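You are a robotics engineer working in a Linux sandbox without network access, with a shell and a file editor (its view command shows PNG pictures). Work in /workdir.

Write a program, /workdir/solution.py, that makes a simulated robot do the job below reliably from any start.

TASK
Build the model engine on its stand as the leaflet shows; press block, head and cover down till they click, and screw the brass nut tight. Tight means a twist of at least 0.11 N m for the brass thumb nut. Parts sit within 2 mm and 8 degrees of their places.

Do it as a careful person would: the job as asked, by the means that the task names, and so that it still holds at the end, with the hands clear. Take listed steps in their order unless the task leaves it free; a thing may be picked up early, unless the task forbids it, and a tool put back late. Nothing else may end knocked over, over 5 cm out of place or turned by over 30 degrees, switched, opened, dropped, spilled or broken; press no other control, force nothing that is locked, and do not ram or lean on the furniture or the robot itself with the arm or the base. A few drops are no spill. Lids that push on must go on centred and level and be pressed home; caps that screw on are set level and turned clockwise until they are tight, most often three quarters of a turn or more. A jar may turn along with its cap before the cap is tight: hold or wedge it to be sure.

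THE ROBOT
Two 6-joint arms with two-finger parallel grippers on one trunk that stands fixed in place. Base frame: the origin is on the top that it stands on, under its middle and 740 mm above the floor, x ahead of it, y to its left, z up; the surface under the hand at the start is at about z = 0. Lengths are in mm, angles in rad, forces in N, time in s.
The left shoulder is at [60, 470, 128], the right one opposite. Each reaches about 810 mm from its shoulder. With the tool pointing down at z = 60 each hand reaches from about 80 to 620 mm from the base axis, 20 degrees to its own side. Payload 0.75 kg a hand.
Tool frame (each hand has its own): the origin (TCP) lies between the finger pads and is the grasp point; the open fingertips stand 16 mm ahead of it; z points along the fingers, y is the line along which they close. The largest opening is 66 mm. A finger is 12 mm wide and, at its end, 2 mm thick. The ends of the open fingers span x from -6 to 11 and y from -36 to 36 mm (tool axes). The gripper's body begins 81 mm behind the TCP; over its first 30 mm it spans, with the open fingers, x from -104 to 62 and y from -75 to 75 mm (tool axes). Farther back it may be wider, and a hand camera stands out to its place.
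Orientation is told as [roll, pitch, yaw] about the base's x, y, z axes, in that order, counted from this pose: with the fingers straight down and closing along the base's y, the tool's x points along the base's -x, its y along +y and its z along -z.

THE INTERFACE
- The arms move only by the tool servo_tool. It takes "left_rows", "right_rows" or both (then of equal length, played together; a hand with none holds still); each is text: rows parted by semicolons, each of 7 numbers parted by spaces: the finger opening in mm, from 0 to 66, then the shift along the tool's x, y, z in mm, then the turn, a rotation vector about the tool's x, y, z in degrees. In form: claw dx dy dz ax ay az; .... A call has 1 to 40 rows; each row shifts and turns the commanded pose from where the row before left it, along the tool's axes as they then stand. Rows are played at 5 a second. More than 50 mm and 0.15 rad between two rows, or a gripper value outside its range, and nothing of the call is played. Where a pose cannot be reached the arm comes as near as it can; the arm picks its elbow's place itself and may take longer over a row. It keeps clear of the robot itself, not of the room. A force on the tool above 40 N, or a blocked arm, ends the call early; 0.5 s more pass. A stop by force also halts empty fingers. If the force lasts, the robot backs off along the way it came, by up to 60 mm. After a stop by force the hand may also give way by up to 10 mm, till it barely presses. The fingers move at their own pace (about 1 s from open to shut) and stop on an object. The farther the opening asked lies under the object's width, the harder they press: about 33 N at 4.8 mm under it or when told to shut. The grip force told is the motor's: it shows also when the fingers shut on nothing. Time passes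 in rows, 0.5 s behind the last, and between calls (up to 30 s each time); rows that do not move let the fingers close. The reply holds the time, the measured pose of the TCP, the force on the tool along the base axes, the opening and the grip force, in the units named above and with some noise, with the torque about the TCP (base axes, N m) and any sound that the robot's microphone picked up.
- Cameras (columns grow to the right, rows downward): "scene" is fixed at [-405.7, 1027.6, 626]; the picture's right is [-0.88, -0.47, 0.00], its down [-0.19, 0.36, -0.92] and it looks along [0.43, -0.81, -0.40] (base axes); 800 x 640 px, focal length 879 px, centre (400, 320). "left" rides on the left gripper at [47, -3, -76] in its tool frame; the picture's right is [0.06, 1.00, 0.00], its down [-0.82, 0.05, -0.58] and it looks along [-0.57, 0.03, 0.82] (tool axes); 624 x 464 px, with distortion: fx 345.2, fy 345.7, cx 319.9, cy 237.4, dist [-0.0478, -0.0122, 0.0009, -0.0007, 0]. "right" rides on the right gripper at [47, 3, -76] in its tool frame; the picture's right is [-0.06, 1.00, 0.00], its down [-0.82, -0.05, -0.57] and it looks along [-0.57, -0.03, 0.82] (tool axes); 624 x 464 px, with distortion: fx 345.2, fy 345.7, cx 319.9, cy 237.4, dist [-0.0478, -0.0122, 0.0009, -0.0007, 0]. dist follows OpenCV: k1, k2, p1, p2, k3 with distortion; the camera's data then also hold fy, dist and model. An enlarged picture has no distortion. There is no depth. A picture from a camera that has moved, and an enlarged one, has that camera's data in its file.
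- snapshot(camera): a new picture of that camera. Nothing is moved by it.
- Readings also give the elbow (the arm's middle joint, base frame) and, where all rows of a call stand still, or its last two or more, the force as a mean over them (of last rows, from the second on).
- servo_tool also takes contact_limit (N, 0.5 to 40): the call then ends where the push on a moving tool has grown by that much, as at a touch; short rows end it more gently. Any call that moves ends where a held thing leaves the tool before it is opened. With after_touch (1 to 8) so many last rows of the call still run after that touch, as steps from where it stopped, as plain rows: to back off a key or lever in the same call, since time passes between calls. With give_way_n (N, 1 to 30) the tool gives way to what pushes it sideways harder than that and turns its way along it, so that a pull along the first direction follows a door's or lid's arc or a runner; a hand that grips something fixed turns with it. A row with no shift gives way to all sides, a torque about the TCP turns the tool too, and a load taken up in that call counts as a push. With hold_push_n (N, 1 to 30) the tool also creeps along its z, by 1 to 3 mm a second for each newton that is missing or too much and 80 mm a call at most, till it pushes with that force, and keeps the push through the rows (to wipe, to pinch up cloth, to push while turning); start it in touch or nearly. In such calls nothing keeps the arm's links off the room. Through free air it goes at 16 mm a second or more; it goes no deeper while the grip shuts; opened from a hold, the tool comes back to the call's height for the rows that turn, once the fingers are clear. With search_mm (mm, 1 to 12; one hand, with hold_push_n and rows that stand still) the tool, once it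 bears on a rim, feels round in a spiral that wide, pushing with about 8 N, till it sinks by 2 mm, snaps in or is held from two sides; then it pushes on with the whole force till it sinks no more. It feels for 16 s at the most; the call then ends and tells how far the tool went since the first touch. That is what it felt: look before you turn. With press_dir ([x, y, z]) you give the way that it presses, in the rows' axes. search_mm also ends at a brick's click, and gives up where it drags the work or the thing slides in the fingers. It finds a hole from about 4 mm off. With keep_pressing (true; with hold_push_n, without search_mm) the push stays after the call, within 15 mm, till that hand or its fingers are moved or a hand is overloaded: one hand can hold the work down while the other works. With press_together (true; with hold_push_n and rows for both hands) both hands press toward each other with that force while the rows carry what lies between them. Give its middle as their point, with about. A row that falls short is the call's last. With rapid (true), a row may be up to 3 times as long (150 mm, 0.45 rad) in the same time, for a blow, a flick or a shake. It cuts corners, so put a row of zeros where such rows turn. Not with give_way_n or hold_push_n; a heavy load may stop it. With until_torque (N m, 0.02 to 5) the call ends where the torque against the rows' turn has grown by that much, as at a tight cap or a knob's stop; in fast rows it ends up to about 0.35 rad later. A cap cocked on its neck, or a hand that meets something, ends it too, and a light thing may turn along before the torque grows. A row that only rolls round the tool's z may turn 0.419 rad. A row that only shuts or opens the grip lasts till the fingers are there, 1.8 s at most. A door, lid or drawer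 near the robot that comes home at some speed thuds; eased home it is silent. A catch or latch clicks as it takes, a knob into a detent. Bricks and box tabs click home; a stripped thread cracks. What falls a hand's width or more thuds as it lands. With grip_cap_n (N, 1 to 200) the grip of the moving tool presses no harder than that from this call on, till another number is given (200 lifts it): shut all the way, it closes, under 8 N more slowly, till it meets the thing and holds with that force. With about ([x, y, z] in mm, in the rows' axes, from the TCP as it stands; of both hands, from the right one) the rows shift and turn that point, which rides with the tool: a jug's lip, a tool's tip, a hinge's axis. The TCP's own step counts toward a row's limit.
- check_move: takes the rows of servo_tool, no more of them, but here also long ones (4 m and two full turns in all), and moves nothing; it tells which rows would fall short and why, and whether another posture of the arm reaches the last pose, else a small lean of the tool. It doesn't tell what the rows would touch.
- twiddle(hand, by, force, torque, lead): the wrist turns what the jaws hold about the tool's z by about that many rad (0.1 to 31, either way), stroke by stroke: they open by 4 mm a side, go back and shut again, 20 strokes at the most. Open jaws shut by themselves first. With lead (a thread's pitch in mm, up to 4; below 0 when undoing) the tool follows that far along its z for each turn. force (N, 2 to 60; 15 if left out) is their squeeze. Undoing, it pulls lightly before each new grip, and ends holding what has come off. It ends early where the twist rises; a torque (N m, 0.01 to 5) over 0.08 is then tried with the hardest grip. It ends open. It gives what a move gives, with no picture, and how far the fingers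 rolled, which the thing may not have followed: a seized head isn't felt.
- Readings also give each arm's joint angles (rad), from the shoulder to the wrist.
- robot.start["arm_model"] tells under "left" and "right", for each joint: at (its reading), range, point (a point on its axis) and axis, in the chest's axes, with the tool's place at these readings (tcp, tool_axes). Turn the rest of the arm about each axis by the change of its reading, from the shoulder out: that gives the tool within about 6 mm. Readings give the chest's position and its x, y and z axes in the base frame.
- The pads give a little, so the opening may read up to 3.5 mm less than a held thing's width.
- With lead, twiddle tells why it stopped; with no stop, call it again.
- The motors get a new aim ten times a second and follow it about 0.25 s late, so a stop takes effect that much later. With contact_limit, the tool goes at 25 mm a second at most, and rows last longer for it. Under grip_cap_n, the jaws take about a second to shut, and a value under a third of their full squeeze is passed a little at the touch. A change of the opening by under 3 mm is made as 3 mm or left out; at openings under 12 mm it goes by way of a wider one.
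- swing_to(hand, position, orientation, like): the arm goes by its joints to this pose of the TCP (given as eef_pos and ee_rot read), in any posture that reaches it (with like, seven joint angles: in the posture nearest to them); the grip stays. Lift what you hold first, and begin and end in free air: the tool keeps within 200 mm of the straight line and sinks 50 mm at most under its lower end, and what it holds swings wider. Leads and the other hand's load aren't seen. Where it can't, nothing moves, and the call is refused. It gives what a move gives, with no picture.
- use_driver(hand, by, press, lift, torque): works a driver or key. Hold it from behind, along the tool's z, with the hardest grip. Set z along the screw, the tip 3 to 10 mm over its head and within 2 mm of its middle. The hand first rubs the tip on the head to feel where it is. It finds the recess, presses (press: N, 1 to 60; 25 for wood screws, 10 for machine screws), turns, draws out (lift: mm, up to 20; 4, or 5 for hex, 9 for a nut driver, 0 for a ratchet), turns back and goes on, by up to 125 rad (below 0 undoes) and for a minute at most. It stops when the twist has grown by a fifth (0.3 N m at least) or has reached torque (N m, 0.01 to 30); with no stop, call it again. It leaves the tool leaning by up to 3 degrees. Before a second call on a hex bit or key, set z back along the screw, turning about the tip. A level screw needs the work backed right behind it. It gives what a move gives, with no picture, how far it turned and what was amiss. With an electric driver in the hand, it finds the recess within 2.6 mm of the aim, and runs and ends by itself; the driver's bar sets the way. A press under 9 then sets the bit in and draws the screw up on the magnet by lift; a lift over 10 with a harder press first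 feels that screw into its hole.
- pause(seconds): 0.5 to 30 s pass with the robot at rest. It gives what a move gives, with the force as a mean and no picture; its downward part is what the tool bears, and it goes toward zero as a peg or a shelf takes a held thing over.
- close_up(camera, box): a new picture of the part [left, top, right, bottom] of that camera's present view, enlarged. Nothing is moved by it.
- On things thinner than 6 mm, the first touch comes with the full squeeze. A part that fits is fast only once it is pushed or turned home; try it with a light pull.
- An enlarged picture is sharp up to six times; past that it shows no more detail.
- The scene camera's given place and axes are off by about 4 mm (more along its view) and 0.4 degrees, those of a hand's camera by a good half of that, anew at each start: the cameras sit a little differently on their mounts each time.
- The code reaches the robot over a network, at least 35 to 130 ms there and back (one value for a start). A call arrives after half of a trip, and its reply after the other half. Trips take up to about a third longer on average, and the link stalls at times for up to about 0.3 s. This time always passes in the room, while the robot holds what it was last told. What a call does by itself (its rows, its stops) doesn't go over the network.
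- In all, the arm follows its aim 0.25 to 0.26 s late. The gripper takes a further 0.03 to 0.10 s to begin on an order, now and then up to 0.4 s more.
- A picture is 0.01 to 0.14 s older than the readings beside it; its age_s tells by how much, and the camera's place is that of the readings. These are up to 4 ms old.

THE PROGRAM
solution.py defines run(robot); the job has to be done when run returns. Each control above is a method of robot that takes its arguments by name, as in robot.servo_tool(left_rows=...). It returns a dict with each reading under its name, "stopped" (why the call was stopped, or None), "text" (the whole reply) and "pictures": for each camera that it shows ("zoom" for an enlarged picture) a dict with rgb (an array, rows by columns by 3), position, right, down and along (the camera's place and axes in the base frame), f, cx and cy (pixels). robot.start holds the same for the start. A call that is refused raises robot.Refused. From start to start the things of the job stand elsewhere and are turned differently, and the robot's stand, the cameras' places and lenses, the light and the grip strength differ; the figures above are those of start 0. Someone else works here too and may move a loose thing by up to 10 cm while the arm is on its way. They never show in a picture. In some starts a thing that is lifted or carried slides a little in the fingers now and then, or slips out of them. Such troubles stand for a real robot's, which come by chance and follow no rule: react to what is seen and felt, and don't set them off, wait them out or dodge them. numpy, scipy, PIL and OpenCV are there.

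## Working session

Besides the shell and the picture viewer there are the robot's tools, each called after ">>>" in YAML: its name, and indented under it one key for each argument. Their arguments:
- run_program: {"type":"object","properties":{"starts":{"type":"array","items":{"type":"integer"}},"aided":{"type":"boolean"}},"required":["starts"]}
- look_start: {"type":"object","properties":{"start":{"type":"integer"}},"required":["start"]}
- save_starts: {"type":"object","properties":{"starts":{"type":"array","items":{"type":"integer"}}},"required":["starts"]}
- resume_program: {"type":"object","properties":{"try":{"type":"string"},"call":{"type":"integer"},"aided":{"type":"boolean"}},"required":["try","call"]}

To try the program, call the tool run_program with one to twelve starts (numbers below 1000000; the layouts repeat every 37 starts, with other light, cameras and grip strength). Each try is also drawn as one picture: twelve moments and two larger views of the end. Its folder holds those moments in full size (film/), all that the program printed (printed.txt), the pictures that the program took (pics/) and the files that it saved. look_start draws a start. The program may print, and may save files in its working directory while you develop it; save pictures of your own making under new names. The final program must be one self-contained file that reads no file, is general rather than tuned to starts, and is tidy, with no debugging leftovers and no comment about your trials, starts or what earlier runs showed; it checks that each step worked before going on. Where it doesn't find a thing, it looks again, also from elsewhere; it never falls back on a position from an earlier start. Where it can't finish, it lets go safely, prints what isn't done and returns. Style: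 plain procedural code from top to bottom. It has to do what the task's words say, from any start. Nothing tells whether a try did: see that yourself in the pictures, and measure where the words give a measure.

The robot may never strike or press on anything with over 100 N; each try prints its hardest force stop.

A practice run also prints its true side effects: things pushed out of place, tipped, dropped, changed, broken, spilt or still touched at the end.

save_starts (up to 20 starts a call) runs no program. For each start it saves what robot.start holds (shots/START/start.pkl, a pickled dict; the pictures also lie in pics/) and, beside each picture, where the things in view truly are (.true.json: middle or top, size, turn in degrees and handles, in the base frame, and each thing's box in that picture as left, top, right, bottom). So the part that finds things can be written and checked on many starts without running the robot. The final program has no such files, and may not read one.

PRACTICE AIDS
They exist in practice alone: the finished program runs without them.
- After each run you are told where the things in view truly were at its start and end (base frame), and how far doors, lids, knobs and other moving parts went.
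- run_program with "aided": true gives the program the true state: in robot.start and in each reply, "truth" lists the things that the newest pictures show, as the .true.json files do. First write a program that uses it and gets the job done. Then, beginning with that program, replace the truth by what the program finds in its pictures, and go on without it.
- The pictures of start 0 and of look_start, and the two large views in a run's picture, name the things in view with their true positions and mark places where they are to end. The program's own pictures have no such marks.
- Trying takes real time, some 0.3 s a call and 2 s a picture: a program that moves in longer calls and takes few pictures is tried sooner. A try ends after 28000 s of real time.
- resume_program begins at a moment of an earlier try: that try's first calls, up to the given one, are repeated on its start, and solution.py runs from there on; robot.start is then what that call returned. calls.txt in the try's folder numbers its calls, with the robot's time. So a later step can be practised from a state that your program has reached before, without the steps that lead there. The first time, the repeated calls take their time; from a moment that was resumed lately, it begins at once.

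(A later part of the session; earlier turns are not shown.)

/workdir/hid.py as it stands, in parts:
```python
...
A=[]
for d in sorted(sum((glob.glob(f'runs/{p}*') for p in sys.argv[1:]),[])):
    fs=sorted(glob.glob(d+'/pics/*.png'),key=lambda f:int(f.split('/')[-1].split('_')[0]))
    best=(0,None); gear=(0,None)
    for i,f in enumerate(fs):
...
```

View /workdir/v/hid.png

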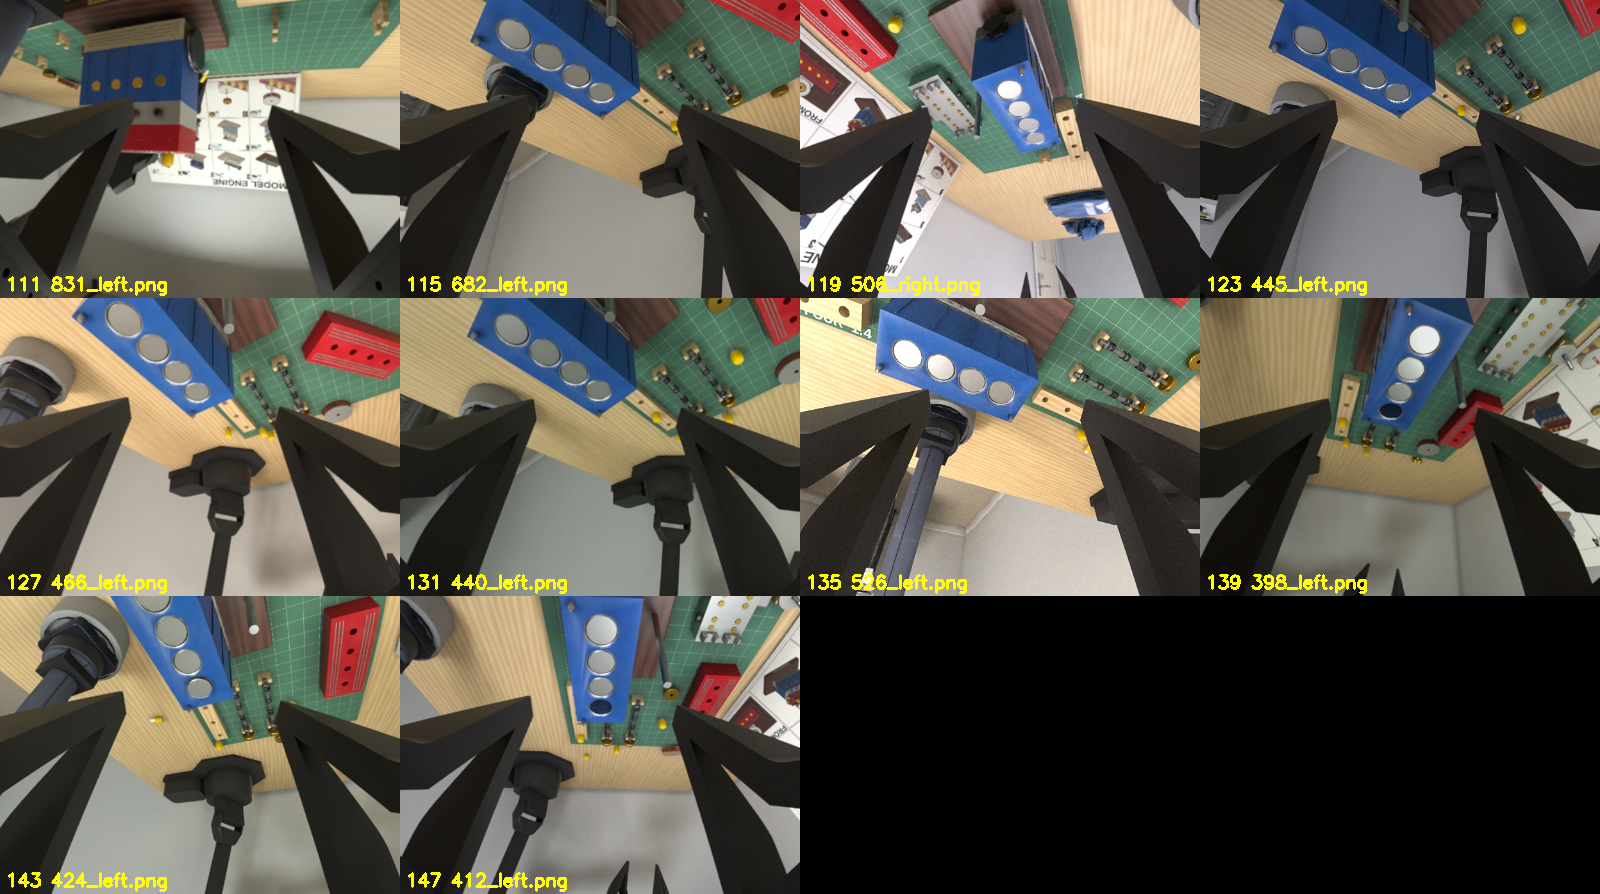

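```bash
cd /workdir && for d in runs/064_*; do echo -n "$(ls $d/pics/*.png | wc -l) "; done; echo; df -h . | tail -1; sed -i 's/best=(0,None); gear=(0,None)/best=(0,fs[0]); gear=(0,fs[0])/' hid.py && rm v/hid.png && python hid.py 064
```

```text
356 381 371 411 345 384 353 373 357 357 
/dev/vda        252G   40G   43G  49% /
```

View /workdir/v/hid.png

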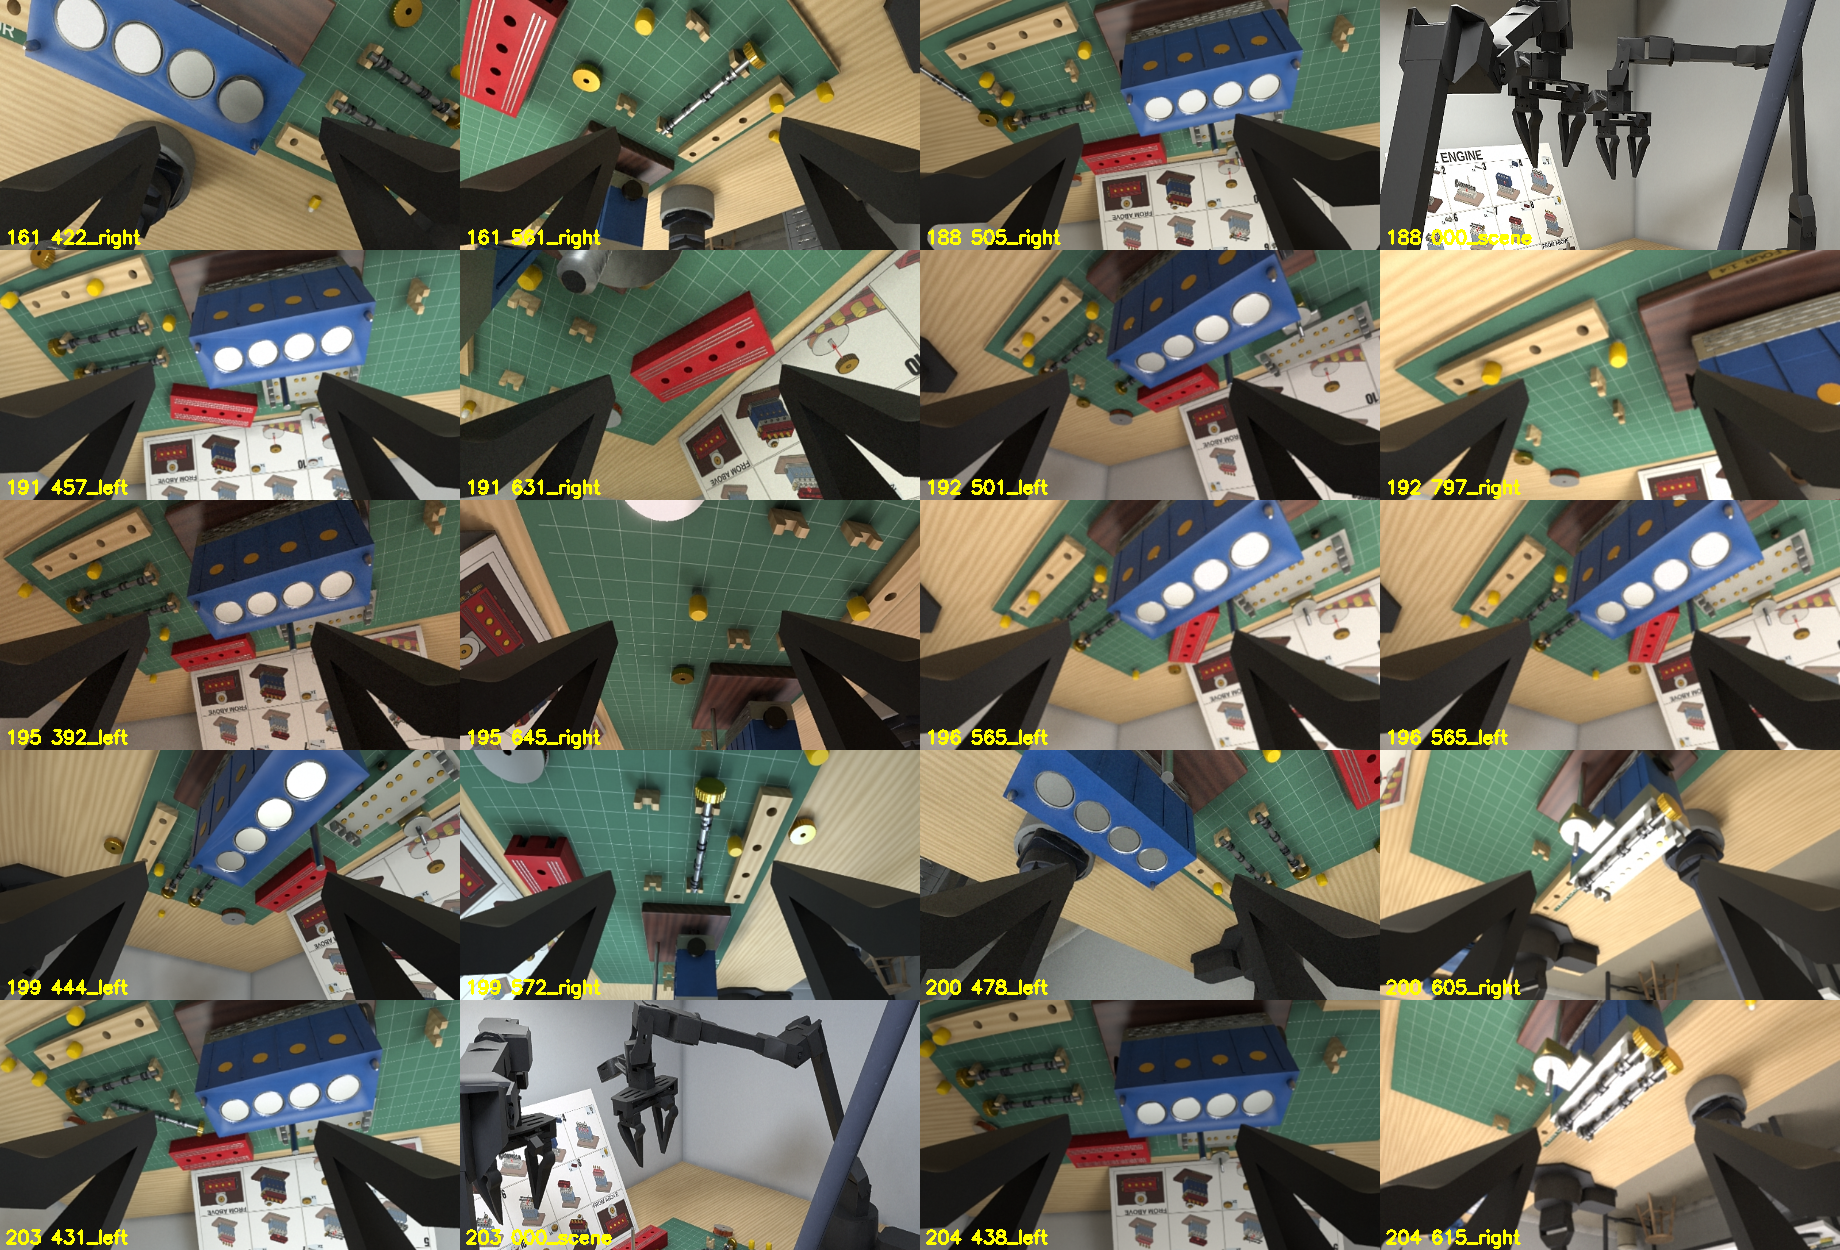

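```bash
cd /workdir && cat > cams.py <<'E'
import sys,glob,cv2,numpy as np
A=[]
for d in sum((glob.glob(f'runs/{p}') for p in sys.argv[1:]),[]):
    fs=sorted(glob.glob(d+'/pics/*zoom.png'),key=lambda f:int(f.split('/')[-1].split('_')[0]))
    for i,f in enumerate(fs):
        im=cv2.imread(f,cv2.IMREAD_REDUCED_COLOR_4).astype(float); b,g,r=np.moveaxis(im,2,0); h,w=b.shape
        if i>0.35*len(fs) and ((r>2*g)&(r>2*b))[h//3:2*h//3,w//3:2*w//3].mean()>0.3: break
    for f in fs[i-2:i]:
        im=cv2.resize(cv2.imread(f),(420,312)); cv2.putText(im,d[-3:]+' '+f.split('/')[-1][:-4],(5,303),0,0.6,(0,255,255),2); A.append(im)
while len(A)%4: A.append(0*A[0])
cv2.imwrite('v/cams.png',np.vstack([np.hstack(A[k:k+4]) for k in range(0,len(A),4)]))
E
python cams.py 064_start192 064_start196 064_start200 063_start173 061_start127
```

```text
(no output)
```

View /workdir/v/cams.png

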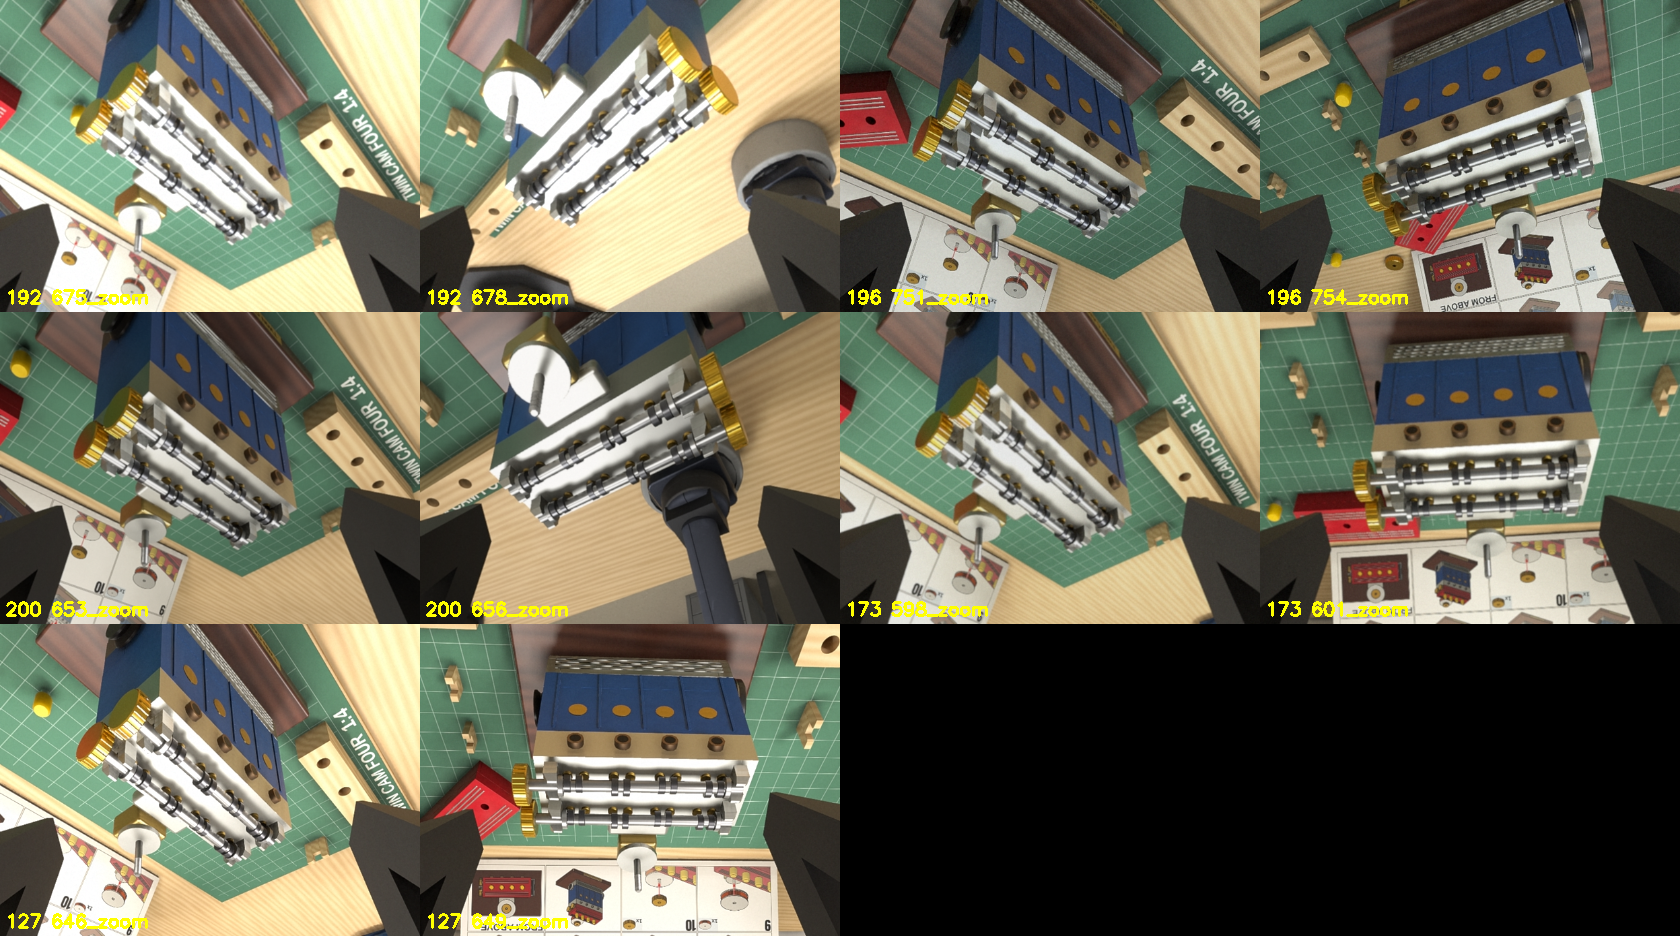

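>>> run_program:
  starts: [207,208,209,211,212,214,215,216,219,220]

```text
start 207: the program ran to its end; ended at 1714 s after 1120 calls; force stops 0; side effects: none; picture: runs/065_start207/film.png
truly, at the start (base frame, mm): crankshaft middle [285.0, 223.0, 34.0], turned -90.0 degrees; piston middle [212.0, 290.0, 36.0], turned -90.0 degrees; piston middle [164.0, 243.0, 14.0], turned -1.0 degrees; piston middle [178.0, 158.0, 22.0], turned 13.0 degrees; camshaft middle [258.0, -208.0, 25.0], turned -90.0 degrees; camshaft middle [308.0, -208.0, 25.0], turned -90.0 degrees; spark plug boot middle [365.0, -62.0, 23.0], turned 53.0 degrees; spark plug boot middle [365.0, -234.0, 23.0], turned 92.0 degrees; spark plug boot middle [202.0, -214.0, 25.0], turned -90.0 degrees; spark plug boot middle [202.0, -256.0, 25.0], turned -90.0 degrees; air cleaner middle [388.0, -318.0, 16.0], turned -137.0 degrees; cylinder block middle [390.0, 223.0, 48.0], turned -90.0 degrees; cylinder head middle [411.0, 45.0, 39.0], turned -90.0 degrees; cam cover middle [420.0, -135.0, 24.0], turned -90.0 degrees; brass thumb nut middle [180.0, -323.0, 9.0], turned 118.0 degrees; engine stand middle [263.0, 5.0, 76.0], turned -90.0 degrees
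truly, at the end (base frame, mm): crankshaft middle [249.0, 4.0, 68.0], turned -90.0 degrees; camshaft middle [235.0, -3.0, 167.0], turned -90.0 degrees; camshaft middle [263.0, -3.0, 167.0], turned -90.0 degrees; spark plug boot middle [248.0, 19.0, 189.0], turned 52.0 degrees; spark plug boot middle [248.0, 47.0, 189.0], turned 43.0 degrees; spark plug boot middle [248.0, -37.0, 189.0], turned -46.0 degrees; spark plug boot middle [248.0, -9.0, 189.0], turned 30.0 degrees; air cleaner middle [306.0, 5.0, 171.0], turned -10.0 degrees; cylinder block middle [249.0, 5.0, 106.0], turned -90.0 degrees; cylinder head middle [271.0, 5.0, 163.0], turned -90.0 degrees; cam cover middle [249.0, 5.0, 172.0], turned -90.0 degrees; brass thumb nut middle [307.0, 5.0, 185.0], turned -147.0 degrees; engine leaflet middle [598.0, 81.0, 133.0], turned -89.0 degrees; engine project board middle [320.0, 5.0, 20.0], turned -90.0 degrees; engine stand middle [264.0, 5.0, 76.0], turned -90.0 degrees
The block has clicked home.
The head has clicked home.
The cover has clicked home.
The nut has taken a twist of 0.19 N m.
All parts are fitted.
The nut is tight.

start 208: the program ran to its end; ended at 1709 s after 1090 calls; force stops 0; side effects: none; picture: runs/065_start208/film.png
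truly, at the start (base frame, mm): crankshaft middle [285.0, 223.0, 34.0], turned -90.0 degrees; piston middle [163.0, 295.0, 14.0], turned 91.0 degrees; piston middle [212.0, 242.0, 36.0], turned -90.0 degrees; piston middle [169.0, 218.0, 14.0], turned -98.0 degrees; camshaft middle [258.0, -208.0, 25.0], turned -90.0 degrees; camshaft middle [352.0, -298.0, 16.0], turned -98.0 degrees; spark plug boot middle [179.0, -8.0, 23.0], turned 167.0 degrees; spark plug boot middle [202.0, -214.0, 25.0], turned -90.0 degrees; spark plug boot middle [265.0, -301.0, 23.0], turned -118.0 degrees; air cleaner middle [443.0, -293.0, 17.0], turned 44.0 degrees; cylinder block middle [390.0, 223.0, 48.0], turned -90.0 degrees; cylinder head middle [411.0, 45.0, 39.0], turned -90.0 degrees; cam cover middle [420.0, -135.0, 24.0], turned -90.0 degrees; brass thumb nut middle [161.0, -132.0, 8.0], turned -34.0 degrees; engine stand middle [263.0, 5.0, 76.0], turned -90.0 degrees; engine project board middle [320.0, 5.0, 20.0], turned -90.0 degrees
truly, at the end (base frame, mm): crankshaft middle [249.0, 5.0, 68.0], turned -90.0 degrees; spark plug boot middle [248.0, 20.0, 189.0], turned -174.0 degrees; spark plug boot middle [248.0, -8.0, 189.0], turned -158.0 degrees; spark plug boot middle [248.0, -36.0, 189.0], turned -143.0 degrees; spark plug boot middle [248.0, 48.0, 189.0], turned 142.0 degrees; air cleaner middle [306.0, 6.0, 171.0], turned -72.0 degrees; cylinder block middle [248.0, 6.0, 106.0], turned -90.0 degrees; cylinder head middle [271.0, 6.0, 163.0], turned -90.0 degrees; cam cover middle [248.0, 6.0, 172.0], turned -90.0 degrees; brass thumb nut middle [306.0, 6.0, 185.0], turned -107.0 degrees; engine project board middle [320.0, 5.0, 20.0], turned -90.0 degrees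; engine stand middle [263.0, 6.0, 76.0], turned -90.0 degrees
Setback: the block has moved
The block has clicked home.
The head has clicked home.
The cover has clicked home.
The nut has taken a twist of 0.17 N m.
All parts are fitted.
The nut is tight.

start 209: the program ran to its end; ended at 2090 s after 1302 calls; force stops 0; side effects: none; picture: runs/065_start209/film.png
truly, at the start (base frame, mm): crankshaft middle [288.0, 315.0, 27.0], turned 168.0 degrees; piston middle [149.0, 284.0, 22.0], turned 168.0 degrees; piston middle [78.0, 308.0, 21.0], turned -34.0 degrees; piston middle [184.0, 122.0, 33.0], turned 105.0 degrees; piston middle [177.0, 334.0, 23.0], turned 52.0 degrees; camshaft middle [158.0, -208.0, 25.0], turned -90.0 degrees; camshaft middle [208.0, -208.0, 25.0], turned -90.0 degrees; spark plug boot middle [71.0, -225.0, 23.0], turned 172.0 degrees; spark plug boot middle [243.0, -325.0, 13.0], turned 100.0 degrees; spark plug boot middle [36.0, -277.0, 7.0], turned -75.0 degrees; spark plug boot middle [105.0, -314.0, 23.0], turned -70.0 degrees; air cleaner middle [360.0, -274.0, 17.0], turned -98.0 degrees; cylinder block middle [286.0, 198.0, 37.0], turned 129.0 degrees; cylinder head middle [311.0, 45.0, 39.0], turned -90.0 degrees; cam cover middle [310.0, -125.0, 24.0], turned -90.0 degrees; brass thumb nut middle [253.0, -284.0, 17.0], turned -63.0 degrees
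truly, at the end (base frame, mm): crankshaft middle [148.0, 5.0, 68.0], turned -90.0 degrees; camshaft middle [134.0, -2.0, 167.0], turned -90.0 degrees; camshaft middle [162.0, -2.0, 167.0], turned -90.0 degrees; spark plug boot middle [148.0, 48.0, 189.0], turned -132.0 degrees; spark plug boot middle [148.0, 20.0, 189.0], turned -155.0 degrees; spark plug boot middle [148.0, -37.0, 189.0], turned 15.0 degrees; spark plug boot middle [148.0, -9.0, 189.0], turned -167.0 degrees; air cleaner middle [206.0, 5.0, 171.0], turned -111.0 degrees; cylinder block middle [148.0, 5.0, 106.0], turned -90.0 degrees; cylinder head middle [171.0, 5.0, 163.0], turned -90.0 degrees; cam cover middle [148.0, 5.0, 172.0], turned -90.0 degrees; brass thumb nut middle [185.0, 15.0, 189.0], turned 114.0 degrees; engine leaflet middle [486.0, 37.0, 133.0], turned -90.0 degrees
The block has clicked home.
The head has clicked home.
The cover has clicked home.
Setback: the nut is not home
Setback: the nut is not where it was
Setback: the nut is not where it was
Setback: the nut is not where it was
Setback: the nut is not where it was
Setback: the nut is not where it was
Setback: the nut is not where it was
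Setback: the nut is not where it was
Setback: the nut is not where it was
Setback: the nut is not where it was
Setback: the nut has moved
Setback: the nut is not where it was
Setback: the nut is not where it was
Not fitted: nut
The nut is not tight.

start 211: the program ran to its end; ended at 1808 s after 1192 calls; force stops 0; side effects: none; picture: runs/065_start211/film.png
truly, at the start (base frame, mm): crankshaft middle [285.0, 223.0, 34.0], turned -90.0 degrees; piston middle [205.0, 428.0, 12.0], turned -82.0 degrees; piston middle [212.0, 242.0, 36.0], turned -90.0 degrees; piston middle [158.0, 151.0, 23.0], turned 28.0 degrees; piston middle [155.0, 195.0, 23.0], turned 20.0 degrees; camshaft middle [258.0, -209.0, 25.0], turned -90.0 degrees; camshaft middle [179.0, -322.0, 13.0], turned 17.0 degrees; spark plug boot middle [343.0, -274.0, 23.0], turned -85.0 degrees; spark plug boot middle [356.0, -139.0, 23.0], turned 161.0 degrees; spark plug boot middle [233.0, -215.0, 17.0], turned 117.0 degrees; spark plug boot middle [271.0, -306.0, 23.0], turned -57.0 degrees; air cleaner middle [484.0, -268.0, 13.0], turned -171.0 degrees; cylinder block middle [390.0, 223.0, 48.0], turned -90.0 degrees; cylinder head middle [411.0, 45.0, 39.0], turned -90.0 degrees; cam cover middle [420.0, -135.0, 24.0], turned -90.0 degrees; brass thumb nut middle [343.0, -202.0, 17.0], turned 46.0 degrees
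truly, at the end (base frame, mm): crankshaft middle [249.0, 6.0, 68.0], turned -90.0 degrees; camshaft middle [263.0, -3.0, 167.0], turned -90.0 degrees; camshaft middle [235.0, -3.0, 167.0], turned -90.0 degrees; spark plug boot middle [249.0, 48.0, 189.0], turned -163.0 degrees; spark plug boot middle [249.0, 20.0, 189.0], turned -121.0 degrees; spark plug boot middle [249.0, -36.0, 189.0], turned 38.0 degrees; spark plug boot middle [249.0, -8.0, 189.0], turned -104.0 degrees; air cleaner middle [308.0, 6.0, 171.0], turned -171.0 degrees; cylinder block middle [249.0, 6.0, 106.0], turned -90.0 degrees; cylinder head middle [272.0, 6.0, 163.0], turned -90.0 degrees; cam cover middle [249.0, 6.0, 172.0], turned -90.0 degrees; brass thumb nut middle [307.0, 6.0, 185.0], turned 153.0 degrees; folded blue t-shirt middle [260.0, 703.0, 31.0], turned -89.0 degrees; folded blue t-shirt middle [263.0, 707.0, 10.0], turned -91.0 degrees; engine project board middle [320.0, 5.0, 20.0], turned -90.0 degrees; engine stand middle [264.0, 6.0, 76.0], turned -90.0 degrees
The block has clicked home.
Setback: the head has moved
The head has clicked home.
The cover has clicked home.
The nut has taken a twist of 0.19 N m.
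All parts are fitted.
The nut is tight.

start 212: the program ran to its end; ended at 2000 s after 1347 calls; force stops 0; side effects: none; picture: runs/065_start212/film.png
truly, at the start (base frame, mm): crankshaft middle [285.0, 223.0, 34.0], turned -90.0 degrees; piston middle [212.0, 290.0, 36.0], turned -90.0 degrees; piston middle [212.0, 242.0, 36.0], turned -90.0 degrees; piston middle [169.0, 130.0, 22.0], turned 43.0 degrees; piston middle [387.0, 316.0, 22.0], turned 80.0 degrees; camshaft middle [258.0, -209.0, 25.0], turned -90.0 degrees; camshaft middle [308.0, -209.0, 25.0], turned -90.0 degrees; spark plug boot middle [369.0, -59.0, 23.0], turned -99.0 degrees; spark plug boot middle [371.0, -292.0, 23.0], turned 136.0 degrees; spark plug boot middle [202.0, -214.0, 25.0], turned -90.0 degrees; spark plug boot middle [226.0, -302.0, 23.0], turned -47.0 degrees; air cleaner middle [450.0, -294.0, 17.0], turned 70.0 degrees; cylinder block middle [390.0, 223.0, 48.0], turned -90.0 degrees; cylinder head middle [411.0, 45.0, 39.0], turned -90.0 degrees; cam cover middle [420.0, -135.0, 24.0], turned -90.0 degrees; brass thumb nut middle [355.0, -184.0, 17.0], turned 117.0 degrees
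truly, at the end (base frame, mm): crankshaft middle [249.0, 7.0, 68.0], turned -89.0 degrees; camshaft middle [235.0, -2.0, 167.0], turned -89.0 degrees; camshaft middle [263.0, -2.0, 167.0], turned -89.0 degrees; spark plug boot middle [249.0, -35.0, 189.0], turned -24.0 degrees; spark plug boot middle [249.0, 49.0, 189.0], turned -97.0 degrees; spark plug boot middle [249.0, -7.0, 189.0], turned -1.0 degrees; spark plug boot middle [249.0, 21.0, 189.0], turned -171.0 degrees; air cleaner middle [307.0, 7.0, 171.0], turned -41.0 degrees; cylinder block middle [249.0, 7.0, 106.0], turned -90.0 degrees; cylinder head middle [272.0, 7.0, 163.0], turned -89.0 degrees; cam cover middle [249.0, 7.0, 172.0], turned -89.0 degrees; brass thumb nut middle [307.0, 7.0, 185.0], turned -13.0 degrees; engine project board middle [320.0, 5.0, 20.0], turned -90.0 degrees; engine stand middle [264.0, 7.0, 76.0], turned -90.0 degrees
Setback: something is under the left hand
The block has clicked home.
The head has clicked home.
Setback: the cover has slipped from the fingers
The cover has clicked home.
The nut has taken a twist of 0.21 N m.
All parts are fitted.
The nut is tight.

start 214: the program ran to its end; ended at 1197 s after 672 calls; force stops 0; side effects: none; picture: runs/065_start214/film.png
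truly, at the start (base frame, mm): crankshaft middle [185.0, 223.0, 34.0], turned -90.0 degrees; piston middle [112.0, 290.0, 36.0], turned -90.0 degrees; piston middle [84.0, 248.0, 22.0], turned -171.0 degrees; piston middle [238.0, 306.0, 22.0], turned -5.0 degrees; piston middle [59.0, 177.0, 23.0], turned 118.0 degrees; camshaft middle [158.0, -208.0, 25.0], turned -90.0 degrees; camshaft middle [208.0, -208.0, 25.0], turned -90.0 degrees; spark plug boot middle [233.0, 168.0, 23.0], turned -136.0 degrees; spark plug boot middle [294.0, -356.0, 13.0], turned -60.0 degrees; air cleaner middle [220.0, -329.0, 13.0], turned -82.0 degrees; cylinder block middle [290.0, 223.0, 48.0], turned -90.0 degrees; cylinder head middle [311.0, 45.0, 39.0], turned -90.0 degrees; cam cover middle [320.0, -135.0, 24.0], turned -90.0 degrees; brass thumb nut middle [264.0, -122.0, 17.0], turned 177.0 degrees; engine leaflet middle [489.0, -58.0, 133.0], turned -92.0 degrees; engine project board middle [220.0, 5.0, 20.0], turned -90.0 degrees
truly, at the end (base frame, mm): crankshaft middle [148.0, 6.0, 68.0], turned -90.0 degrees; camshaft middle [158.0, -209.0, 25.0], turned -90.0 degrees; camshaft middle [208.0, -209.0, 25.0], turned -90.0 degrees; spark plug boot middle [233.0, 168.0, 23.0], turned -136.0 degrees; spark plug boot middle [294.0, -356.0, 13.0], turned -60.0 degrees; spark plug boot middle [103.0, -285.0, 23.0], turned -124.0 degrees; spark plug boot middle [108.0, -330.0, 7.0], turned 1.0 degrees; air cleaner middle [220.0, -329.0, 13.0], turned -82.0 degrees; cylinder block middle [148.0, 5.0, 106.0], turned -90.0 degrees; cylinder head middle [171.0, 5.0, 163.0], turned -90.0 degrees; cam cover middle [320.0, -135.0, 24.0], turned -90.0 degrees; brass thumb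 nut middle [264.0, -122.0, 17.0], turned 177.0 degrees; engine leaflet middle [489.0, -58.0, 133.0], turned -92.0 degrees; folded blue t-shirt middle [160.0, 703.0, 31.0], turned -89.0 degrees
The block has clicked home.
The head has clicked home.
Setback: the cam has moved
Setback: the cam has moved
Setback: the cam has moved
Setback: the cam is not where it was
Setback: the cam has moved
Setback: the cam has moved
Setback: the cam has moved
Setback: the cam is not where it was
Setback: the cam is not where it was
Setback: the cam is not where it was
Setback: the cam is not where it was
Setback: the cam is not where it was
Not fitted: cam, cam, cover, boot, boot, boot, boot, cleaner, nut
The nut is not tight.

start 215: the program ran to its end; ended at 2010 s after 1303 calls; force stops 0; side effects: none; picture: runs/065_start215/film.png
truly, at the start (base frame, mm): crankshaft middle [336.0, 304.0, 27.0], turned 7.0 degrees; piston middle [112.0, 290.0, 36.0], turned -90.0 degrees; piston middle [196.0, 238.0, 33.0], turned -114.0 degrees; piston middle [155.0, 336.0, 23.0], turned -134.0 degrees; piston middle [-45.0, 110.0, 12.0], turned 4.0 degrees; camshaft middle [158.0, -208.0, 25.0], turned -90.0 degrees; camshaft middle [208.0, -208.0, 25.0], turned -90.0 degrees; spark plug boot middle [285.0, -304.0, 23.0], turned -56.0 degrees; spark plug boot middle [252.0, -148.0, 23.0], turned -144.0 degrees; spark plug boot middle [109.0, -290.0, 23.0], turned 33.0 degrees; spark plug boot middle [102.0, -256.0, 25.0], turned -90.0 degrees; air cleaner middle [354.0, -265.0, 17.0], turned -118.0 degrees; cylinder block middle [299.0, 205.0, 37.0], turned -173.0 degrees; cylinder head middle [311.0, 45.0, 39.0], turned -90.0 degrees; cam cover middle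 [320.0, -135.0, 24.0], turned -90.0 degrees; brass thumb nut middle [165.0, -325.0, 9.0], turned 4.0 degrees
truly, at the end (base frame, mm): crankshaft middle [149.0, 5.0, 68.0], turned -90.0 degrees; camshaft middle [135.0, -5.0, 167.0], turned -90.0 degrees; spark plug boot middle [149.0, 19.0, 189.0], turned -80.0 degrees; spark plug boot middle [149.0, 47.0, 189.0], turned 81.0 degrees; spark plug boot middle [149.0, -9.0, 189.0], turned 123.0 degrees; spark plug boot middle [149.0, -37.0, 189.0], turned -162.0 degrees; air cleaner middle [207.0, 5.0, 171.0], turned -49.0 degrees; cylinder block middle [149.0, 5.0, 106.0], turned -90.0 degrees; cylinder head middle [172.0, 5.0, 163.0], turned -90.0 degrees; cam cover middle [149.0, 5.0, 172.0], turned -90.0 degrees; brass thumb nut middle [207.0, 5.0, 185.0], turned 107.0 degrees; engine leaflet middle [490.0, 25.0, 133.0], turned -92.0 degrees
The block has clicked home.
The head has clicked home.
The cover has clicked home.
The nut has taken a twist of 0.21 N m.
All parts are fitted.
The nut is tight.

start 216: the program ran to its end; ended at 1781 s after 1139 calls; force stops 0; side effects: none; picture: runs/065_start216/film.png
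truly, at the start (base frame, mm): crankshaft middle [285.0, 223.0, 34.0], turned -90.0 degrees; piston middle [233.0, 322.0, 21.0], turned 67.0 degrees; piston middle [212.0, 242.0, 36.0], turned -90.0 degrees; piston middle [159.0, 156.0, 23.0], turned 164.0 degrees; piston middle [164.0, 116.0, 23.0], turned -82.0 degrees; camshaft middle [258.0, -208.0, 25.0], turned -90.0 degrees; camshaft middle [308.0, -208.0, 25.0], turned -90.0 degrees; spark plug boot middle [236.0, -113.0, 23.0], turned 162.0 degrees; spark plug boot middle [350.0, -66.0, 23.0], turned -124.0 degrees; spark plug boot middle [202.0, -214.0, 25.0], turned -90.0 degrees; spark plug boot middle [236.0, -407.0, 7.0], turned 43.0 degrees; air cleaner middle [479.0, -325.0, 13.0], turned 5.0 degrees; cylinder block middle [390.0, 223.0, 48.0], turned -90.0 degrees; cylinder head middle [411.0, 45.0, 39.0], turned -90.0 degrees; cam cover middle [420.0, -135.0, 24.0], turned -90.0 degrees; brass thumb nut middle [353.0, -131.0, 17.0], turned -39.0 degrees
truly, at the end (base frame, mm): crankshaft middle [249.0, 5.0, 68.0], turned -90.0 degrees; camshaft middle [234.0, -2.0, 167.0], turned -90.0 degrees; camshaft middle [263.0, -3.0, 167.0], turned -90.0 degrees; spark plug boot middle [249.0, 19.0, 189.0], turned 139.0 degrees; spark plug boot middle [249.0, 48.0, 189.0], turned 173.0 degrees; spark plug boot middle [248.0, -8.0, 189.0], turned 153.0 degrees; spark plug boot middle [248.0, -36.0, 189.0], turned -12.0 degrees; air cleaner middle [307.0, 5.0, 171.0], turned 49.0 degrees; cylinder block middle [249.0, 6.0, 106.0], turned -90.0 degrees; cylinder head middle [271.0, 6.0, 163.0], turned -90.0 degrees; cam cover middle [249.0, 6.0, 172.0], turned -90.0 degrees; brass thumb nut middle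 [307.0, 6.0, 185.0], turned 147.0 degrees; folded blue t-shirt middle [260.0, 703.0, 31.0], turned -89.0 degrees; folded blue t-shirt middle [263.0, 707.0, 10.0], turned -91.0 degrees; engine leaflet middle [583.0, -62.0, 133.0], turned -90.0 degrees; engine project board middle [320.0, 5.0, 20.0], turned -90.0 degrees
The block has clicked home.
The head has clicked home.
The cover has clicked home.
The nut has taken a twist of 0.21 N m.
All parts are fitted.
The nut is tight.

start 219: the program ran to its end; ended at 1917 s after 1273 calls; force stops 0; side effects: none; picture: runs/065_start219/film.png
truly, at the start (base frame, mm): crankshaft middle [335.0, 173.0, 34.0], turned -90.0 degrees; piston middle [262.0, 240.0, 36.0], turned -90.0 degrees; piston middle [262.0, 192.0, 36.0], turned -90.0 degrees; piston middle [359.0, 280.0, 14.0], turned 165.0 degrees; piston middle [262.0, 96.0, 36.0], turned -90.0 degrees; camshaft middle [308.0, -258.0, 25.0], turned -90.0 degrees; camshaft middle [358.0, -258.0, 25.0], turned -90.0 degrees; spark plug boot middle [433.0, -278.0, 23.0], turned -97.0 degrees; spark plug boot middle [511.0, -361.0, 23.0], turned 70.0 degrees; spark plug boot middle [252.0, -264.0, 25.0], turned -90.0 degrees; spark plug boot middle [252.0, -306.0, 25.0], turned -90.0 degrees; air cleaner middle [408.0, -377.0, 14.0], turned 11.0 degrees; cylinder block middle [459.0, 162.0, 37.0], turned 145.0 degrees; cylinder head middle [461.0, -5.0, 39.0], turned -90.0 degrees; cam cover middle [470.0, -185.0, 24.0], turned -90.0 degrees; brass thumb nut middle [401.0, -219.0, 17.0], turned -35.0 degrees
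truly, at the end (base frame, mm): crankshaft middle [298.0, -48.0, 68.0], turned -91.0 degrees; camshaft middle [284.0, -56.0, 167.0], turned -91.0 degrees; camshaft middle [312.0, -56.0, 167.0], turned -91.0 degrees; spark plug boot middle [298.0, -34.0, 189.0], turned -119.0 degrees; spark plug boot middle [299.0, -5.0, 189.0], turned 27.0 degrees; spark plug boot middle [297.0, -62.0, 189.0], turned -134.0 degrees; spark plug boot middle [297.0, -89.0, 189.0], turned -129.0 degrees; air cleaner middle [356.0, -48.0, 171.0], turned 108.0 degrees; cylinder block middle [298.0, -47.0, 106.0], turned -91.0 degrees; cylinder head middle [321.0, -48.0, 163.0], turned -91.0 degrees; cam cover middle [298.0, -47.0, 172.0], turned -91.0 degrees; brass thumb nut middle [356.0, -48.0, 185.0], turned 58.0 degrees; folded blue t-shirt middle [310.0, 653.0, 31.0], turned -89.0 degrees; folded blue t-shirt middle [313.0, 657.0, 10.0], turned -91.0 degrees; engine stand middle [313.0, -48.0, 76.0], turned -91.0 degrees; engine project board middle [370.0, -45.0, 20.0], turned -90.0 degrees
The block has clicked home.
Setback: the head has slipped from the fingers
The head has clicked home.
The cover has clicked home.
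The nut has taken a twist of 0.19 N m.
All parts are fitted.
The nut is tight.

start 220: the program ran to its end; ended at 2064 s after 1279 calls; force stops 0; side effects: none; picture: runs/065_start220/film.png
truly, at the start (base frame, mm): crankshaft middle [185.0, 223.0, 34.0], turned -90.0 degrees; piston middle [112.0, 290.0, 36.0], turned -90.0 degrees; piston middle [112.0, 242.0, 36.0], turned -90.0 degrees; piston middle [63.0, 285.0, 23.0], turned -53.0 degrees; piston middle [82.0, 175.0, 21.0], turned 179.0 degrees; camshaft middle [158.0, -209.0, 25.0], turned -90.0 degrees; camshaft middle [229.0, -250.0, 19.0], turned -57.0 degrees; spark plug boot middle [313.0, -230.0, 23.0], turned 11.0 degrees; spark plug boot middle [252.0, -148.0, 23.0], turned -129.0 degrees; spark plug boot middle [142.0, -304.0, 23.0], turned -8.0 degrees; air cleaner middle [336.0, -305.0, 17.0], turned 135.0 degrees; cylinder block middle [290.0, 223.0, 48.0], turned -90.0 degrees; cylinder head middle [294.0, 44.0, 39.0], turned 93.0 degrees; cam cover middle [320.0, -135.0, 24.0], turned -90.0 degrees; brass thumb nut middle [58.0, -326.0, 7.0], turned 72.0 degrees; engine leaflet middle [498.0, -7.0, 133.0], turned -89.0 degrees
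truly, at the end (base frame, mm): crankshaft middle [149.0, 4.0, 68.0], turned -90.0 degrees; camshaft middle [162.0, -3.0, 167.0], turned -90.0 degrees; camshaft middle [135.0, -4.0, 167.0], turned -91.0 degrees; spark plug boot middle [149.0, 47.0, 189.0], turned -96.0 degrees; spark plug boot middle [148.0, -37.0, 189.0], turned 140.0 degrees; spark plug boot middle [149.0, -9.0, 189.0], turned -54.0 degrees; spark plug boot middle [149.0, 19.0, 189.0], turned -112.0 degrees; air cleaner middle [207.0, 5.0, 171.0], turned -162.0 degrees; cylinder block middle [148.0, 5.0, 106.0], turned -90.0 degrees; cylinder head middle [171.0, 5.0, 163.0], turned -91.0 degrees; cam cover middle [148.0, 5.0, 172.0], turned -91.0 degrees; brass thumb nut middle [206.0, 4.0, 185.0], turned 175.0 degrees; engine leaflet middle [498.0, -7.0, 133.0], turned -89.0 degrees; folded blue t-shirt middle [160.0, 703.0, 31.0], turned -89.0 degrees
The block has clicked home.
The head has clicked home.
The cover has clicked home.
Setback: the boot has moved
Setback: the boot is not where it was
Setback: something is in the way of the right hand
The nut has taken a twist of 0.16 N m.
All parts are fitted.
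The nut is tight.
```

```bash
cd /workdir; cat > zm.py <<'E'
import sys,glob,cv2,numpy as np
d,a,b,pat,cols,w=sys.argv[1],int(sys.argv[2]),int(sys.argv[3]),sys.argv[4],int(sys.argv[5]),int(sys.argv[6])
fs=[f for f in sorted(glob.glob(f'runs/{d}/pics/*{pat}.png'),key=lambda f:int(f.split('/')[-1].split('_')[0])) if a<=int(f.split('/')[-1].split('_')[0])<=b][:48]
A=[]
for f in fs:
    im=cv2.resize(cv2.imread(f),(w,w*464//624),interpolation=cv2.INTER_AREA); cv2.putText(im,f.split('/')[-1][:-4],(5,15),0,0.5,(0,255,255),1); A.append(im)
while len(A)%cols: A.append(0*A[0])
cv2.imwrite(sys.argv[7],np.vstack([np.hstack(A[k:k+cols]) for k in range(0,len(A),cols)]))
E
ls runs/065_start209/pics/*zoom.png | xargs -n1 basename | sort -n | tail -50 | tr '\n' ' ' | sed 's/_zoom.png//g'; echo;  ls runs/065_start214/pics/*zoom.png | xargs -n1 basename | sort -n | tail -40 | tr '\n' ' '| sed 's/_zoom.png//g'
a=$(ls runs/065_start209/pics/*zoom.png | xargs -n1 basename | sort -n | tail -42 | head -1 | cut -d_ -f1); python zm.py 065_start209 $a 9999 zoom 7 270 v/a.png
a=$(ls runs/065_start214/pics/*zoom.png | xargs -n1 basename | sort -n | tail -33 | head -1 | cut -d_ -f1); python zm.py 065_start214 $a 9999 zoom 7 270 v/b.png
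```

```text
1018 1037 1040 1043 1047 1050 1064 1066 1070 1072 1085 1088 1091 1094 1097 1109 1111 1115 1117 1122 1124 1132 1135 1138 1141 1145 1148 1165 1169 1186 1189 1206 1209 1227 1230 1247 1250 1267 1271 1288 1291 1308 1311 1329 1333 1336 1339 1342 1359 1362 
474 476 485 487 499 502 519 523 552 555 558 561 564 567 570 574 577 580 583 599 602 618 621 624 627 630 633 636 639 643 646 649 665 668 683 686 702 705 721 724 
```

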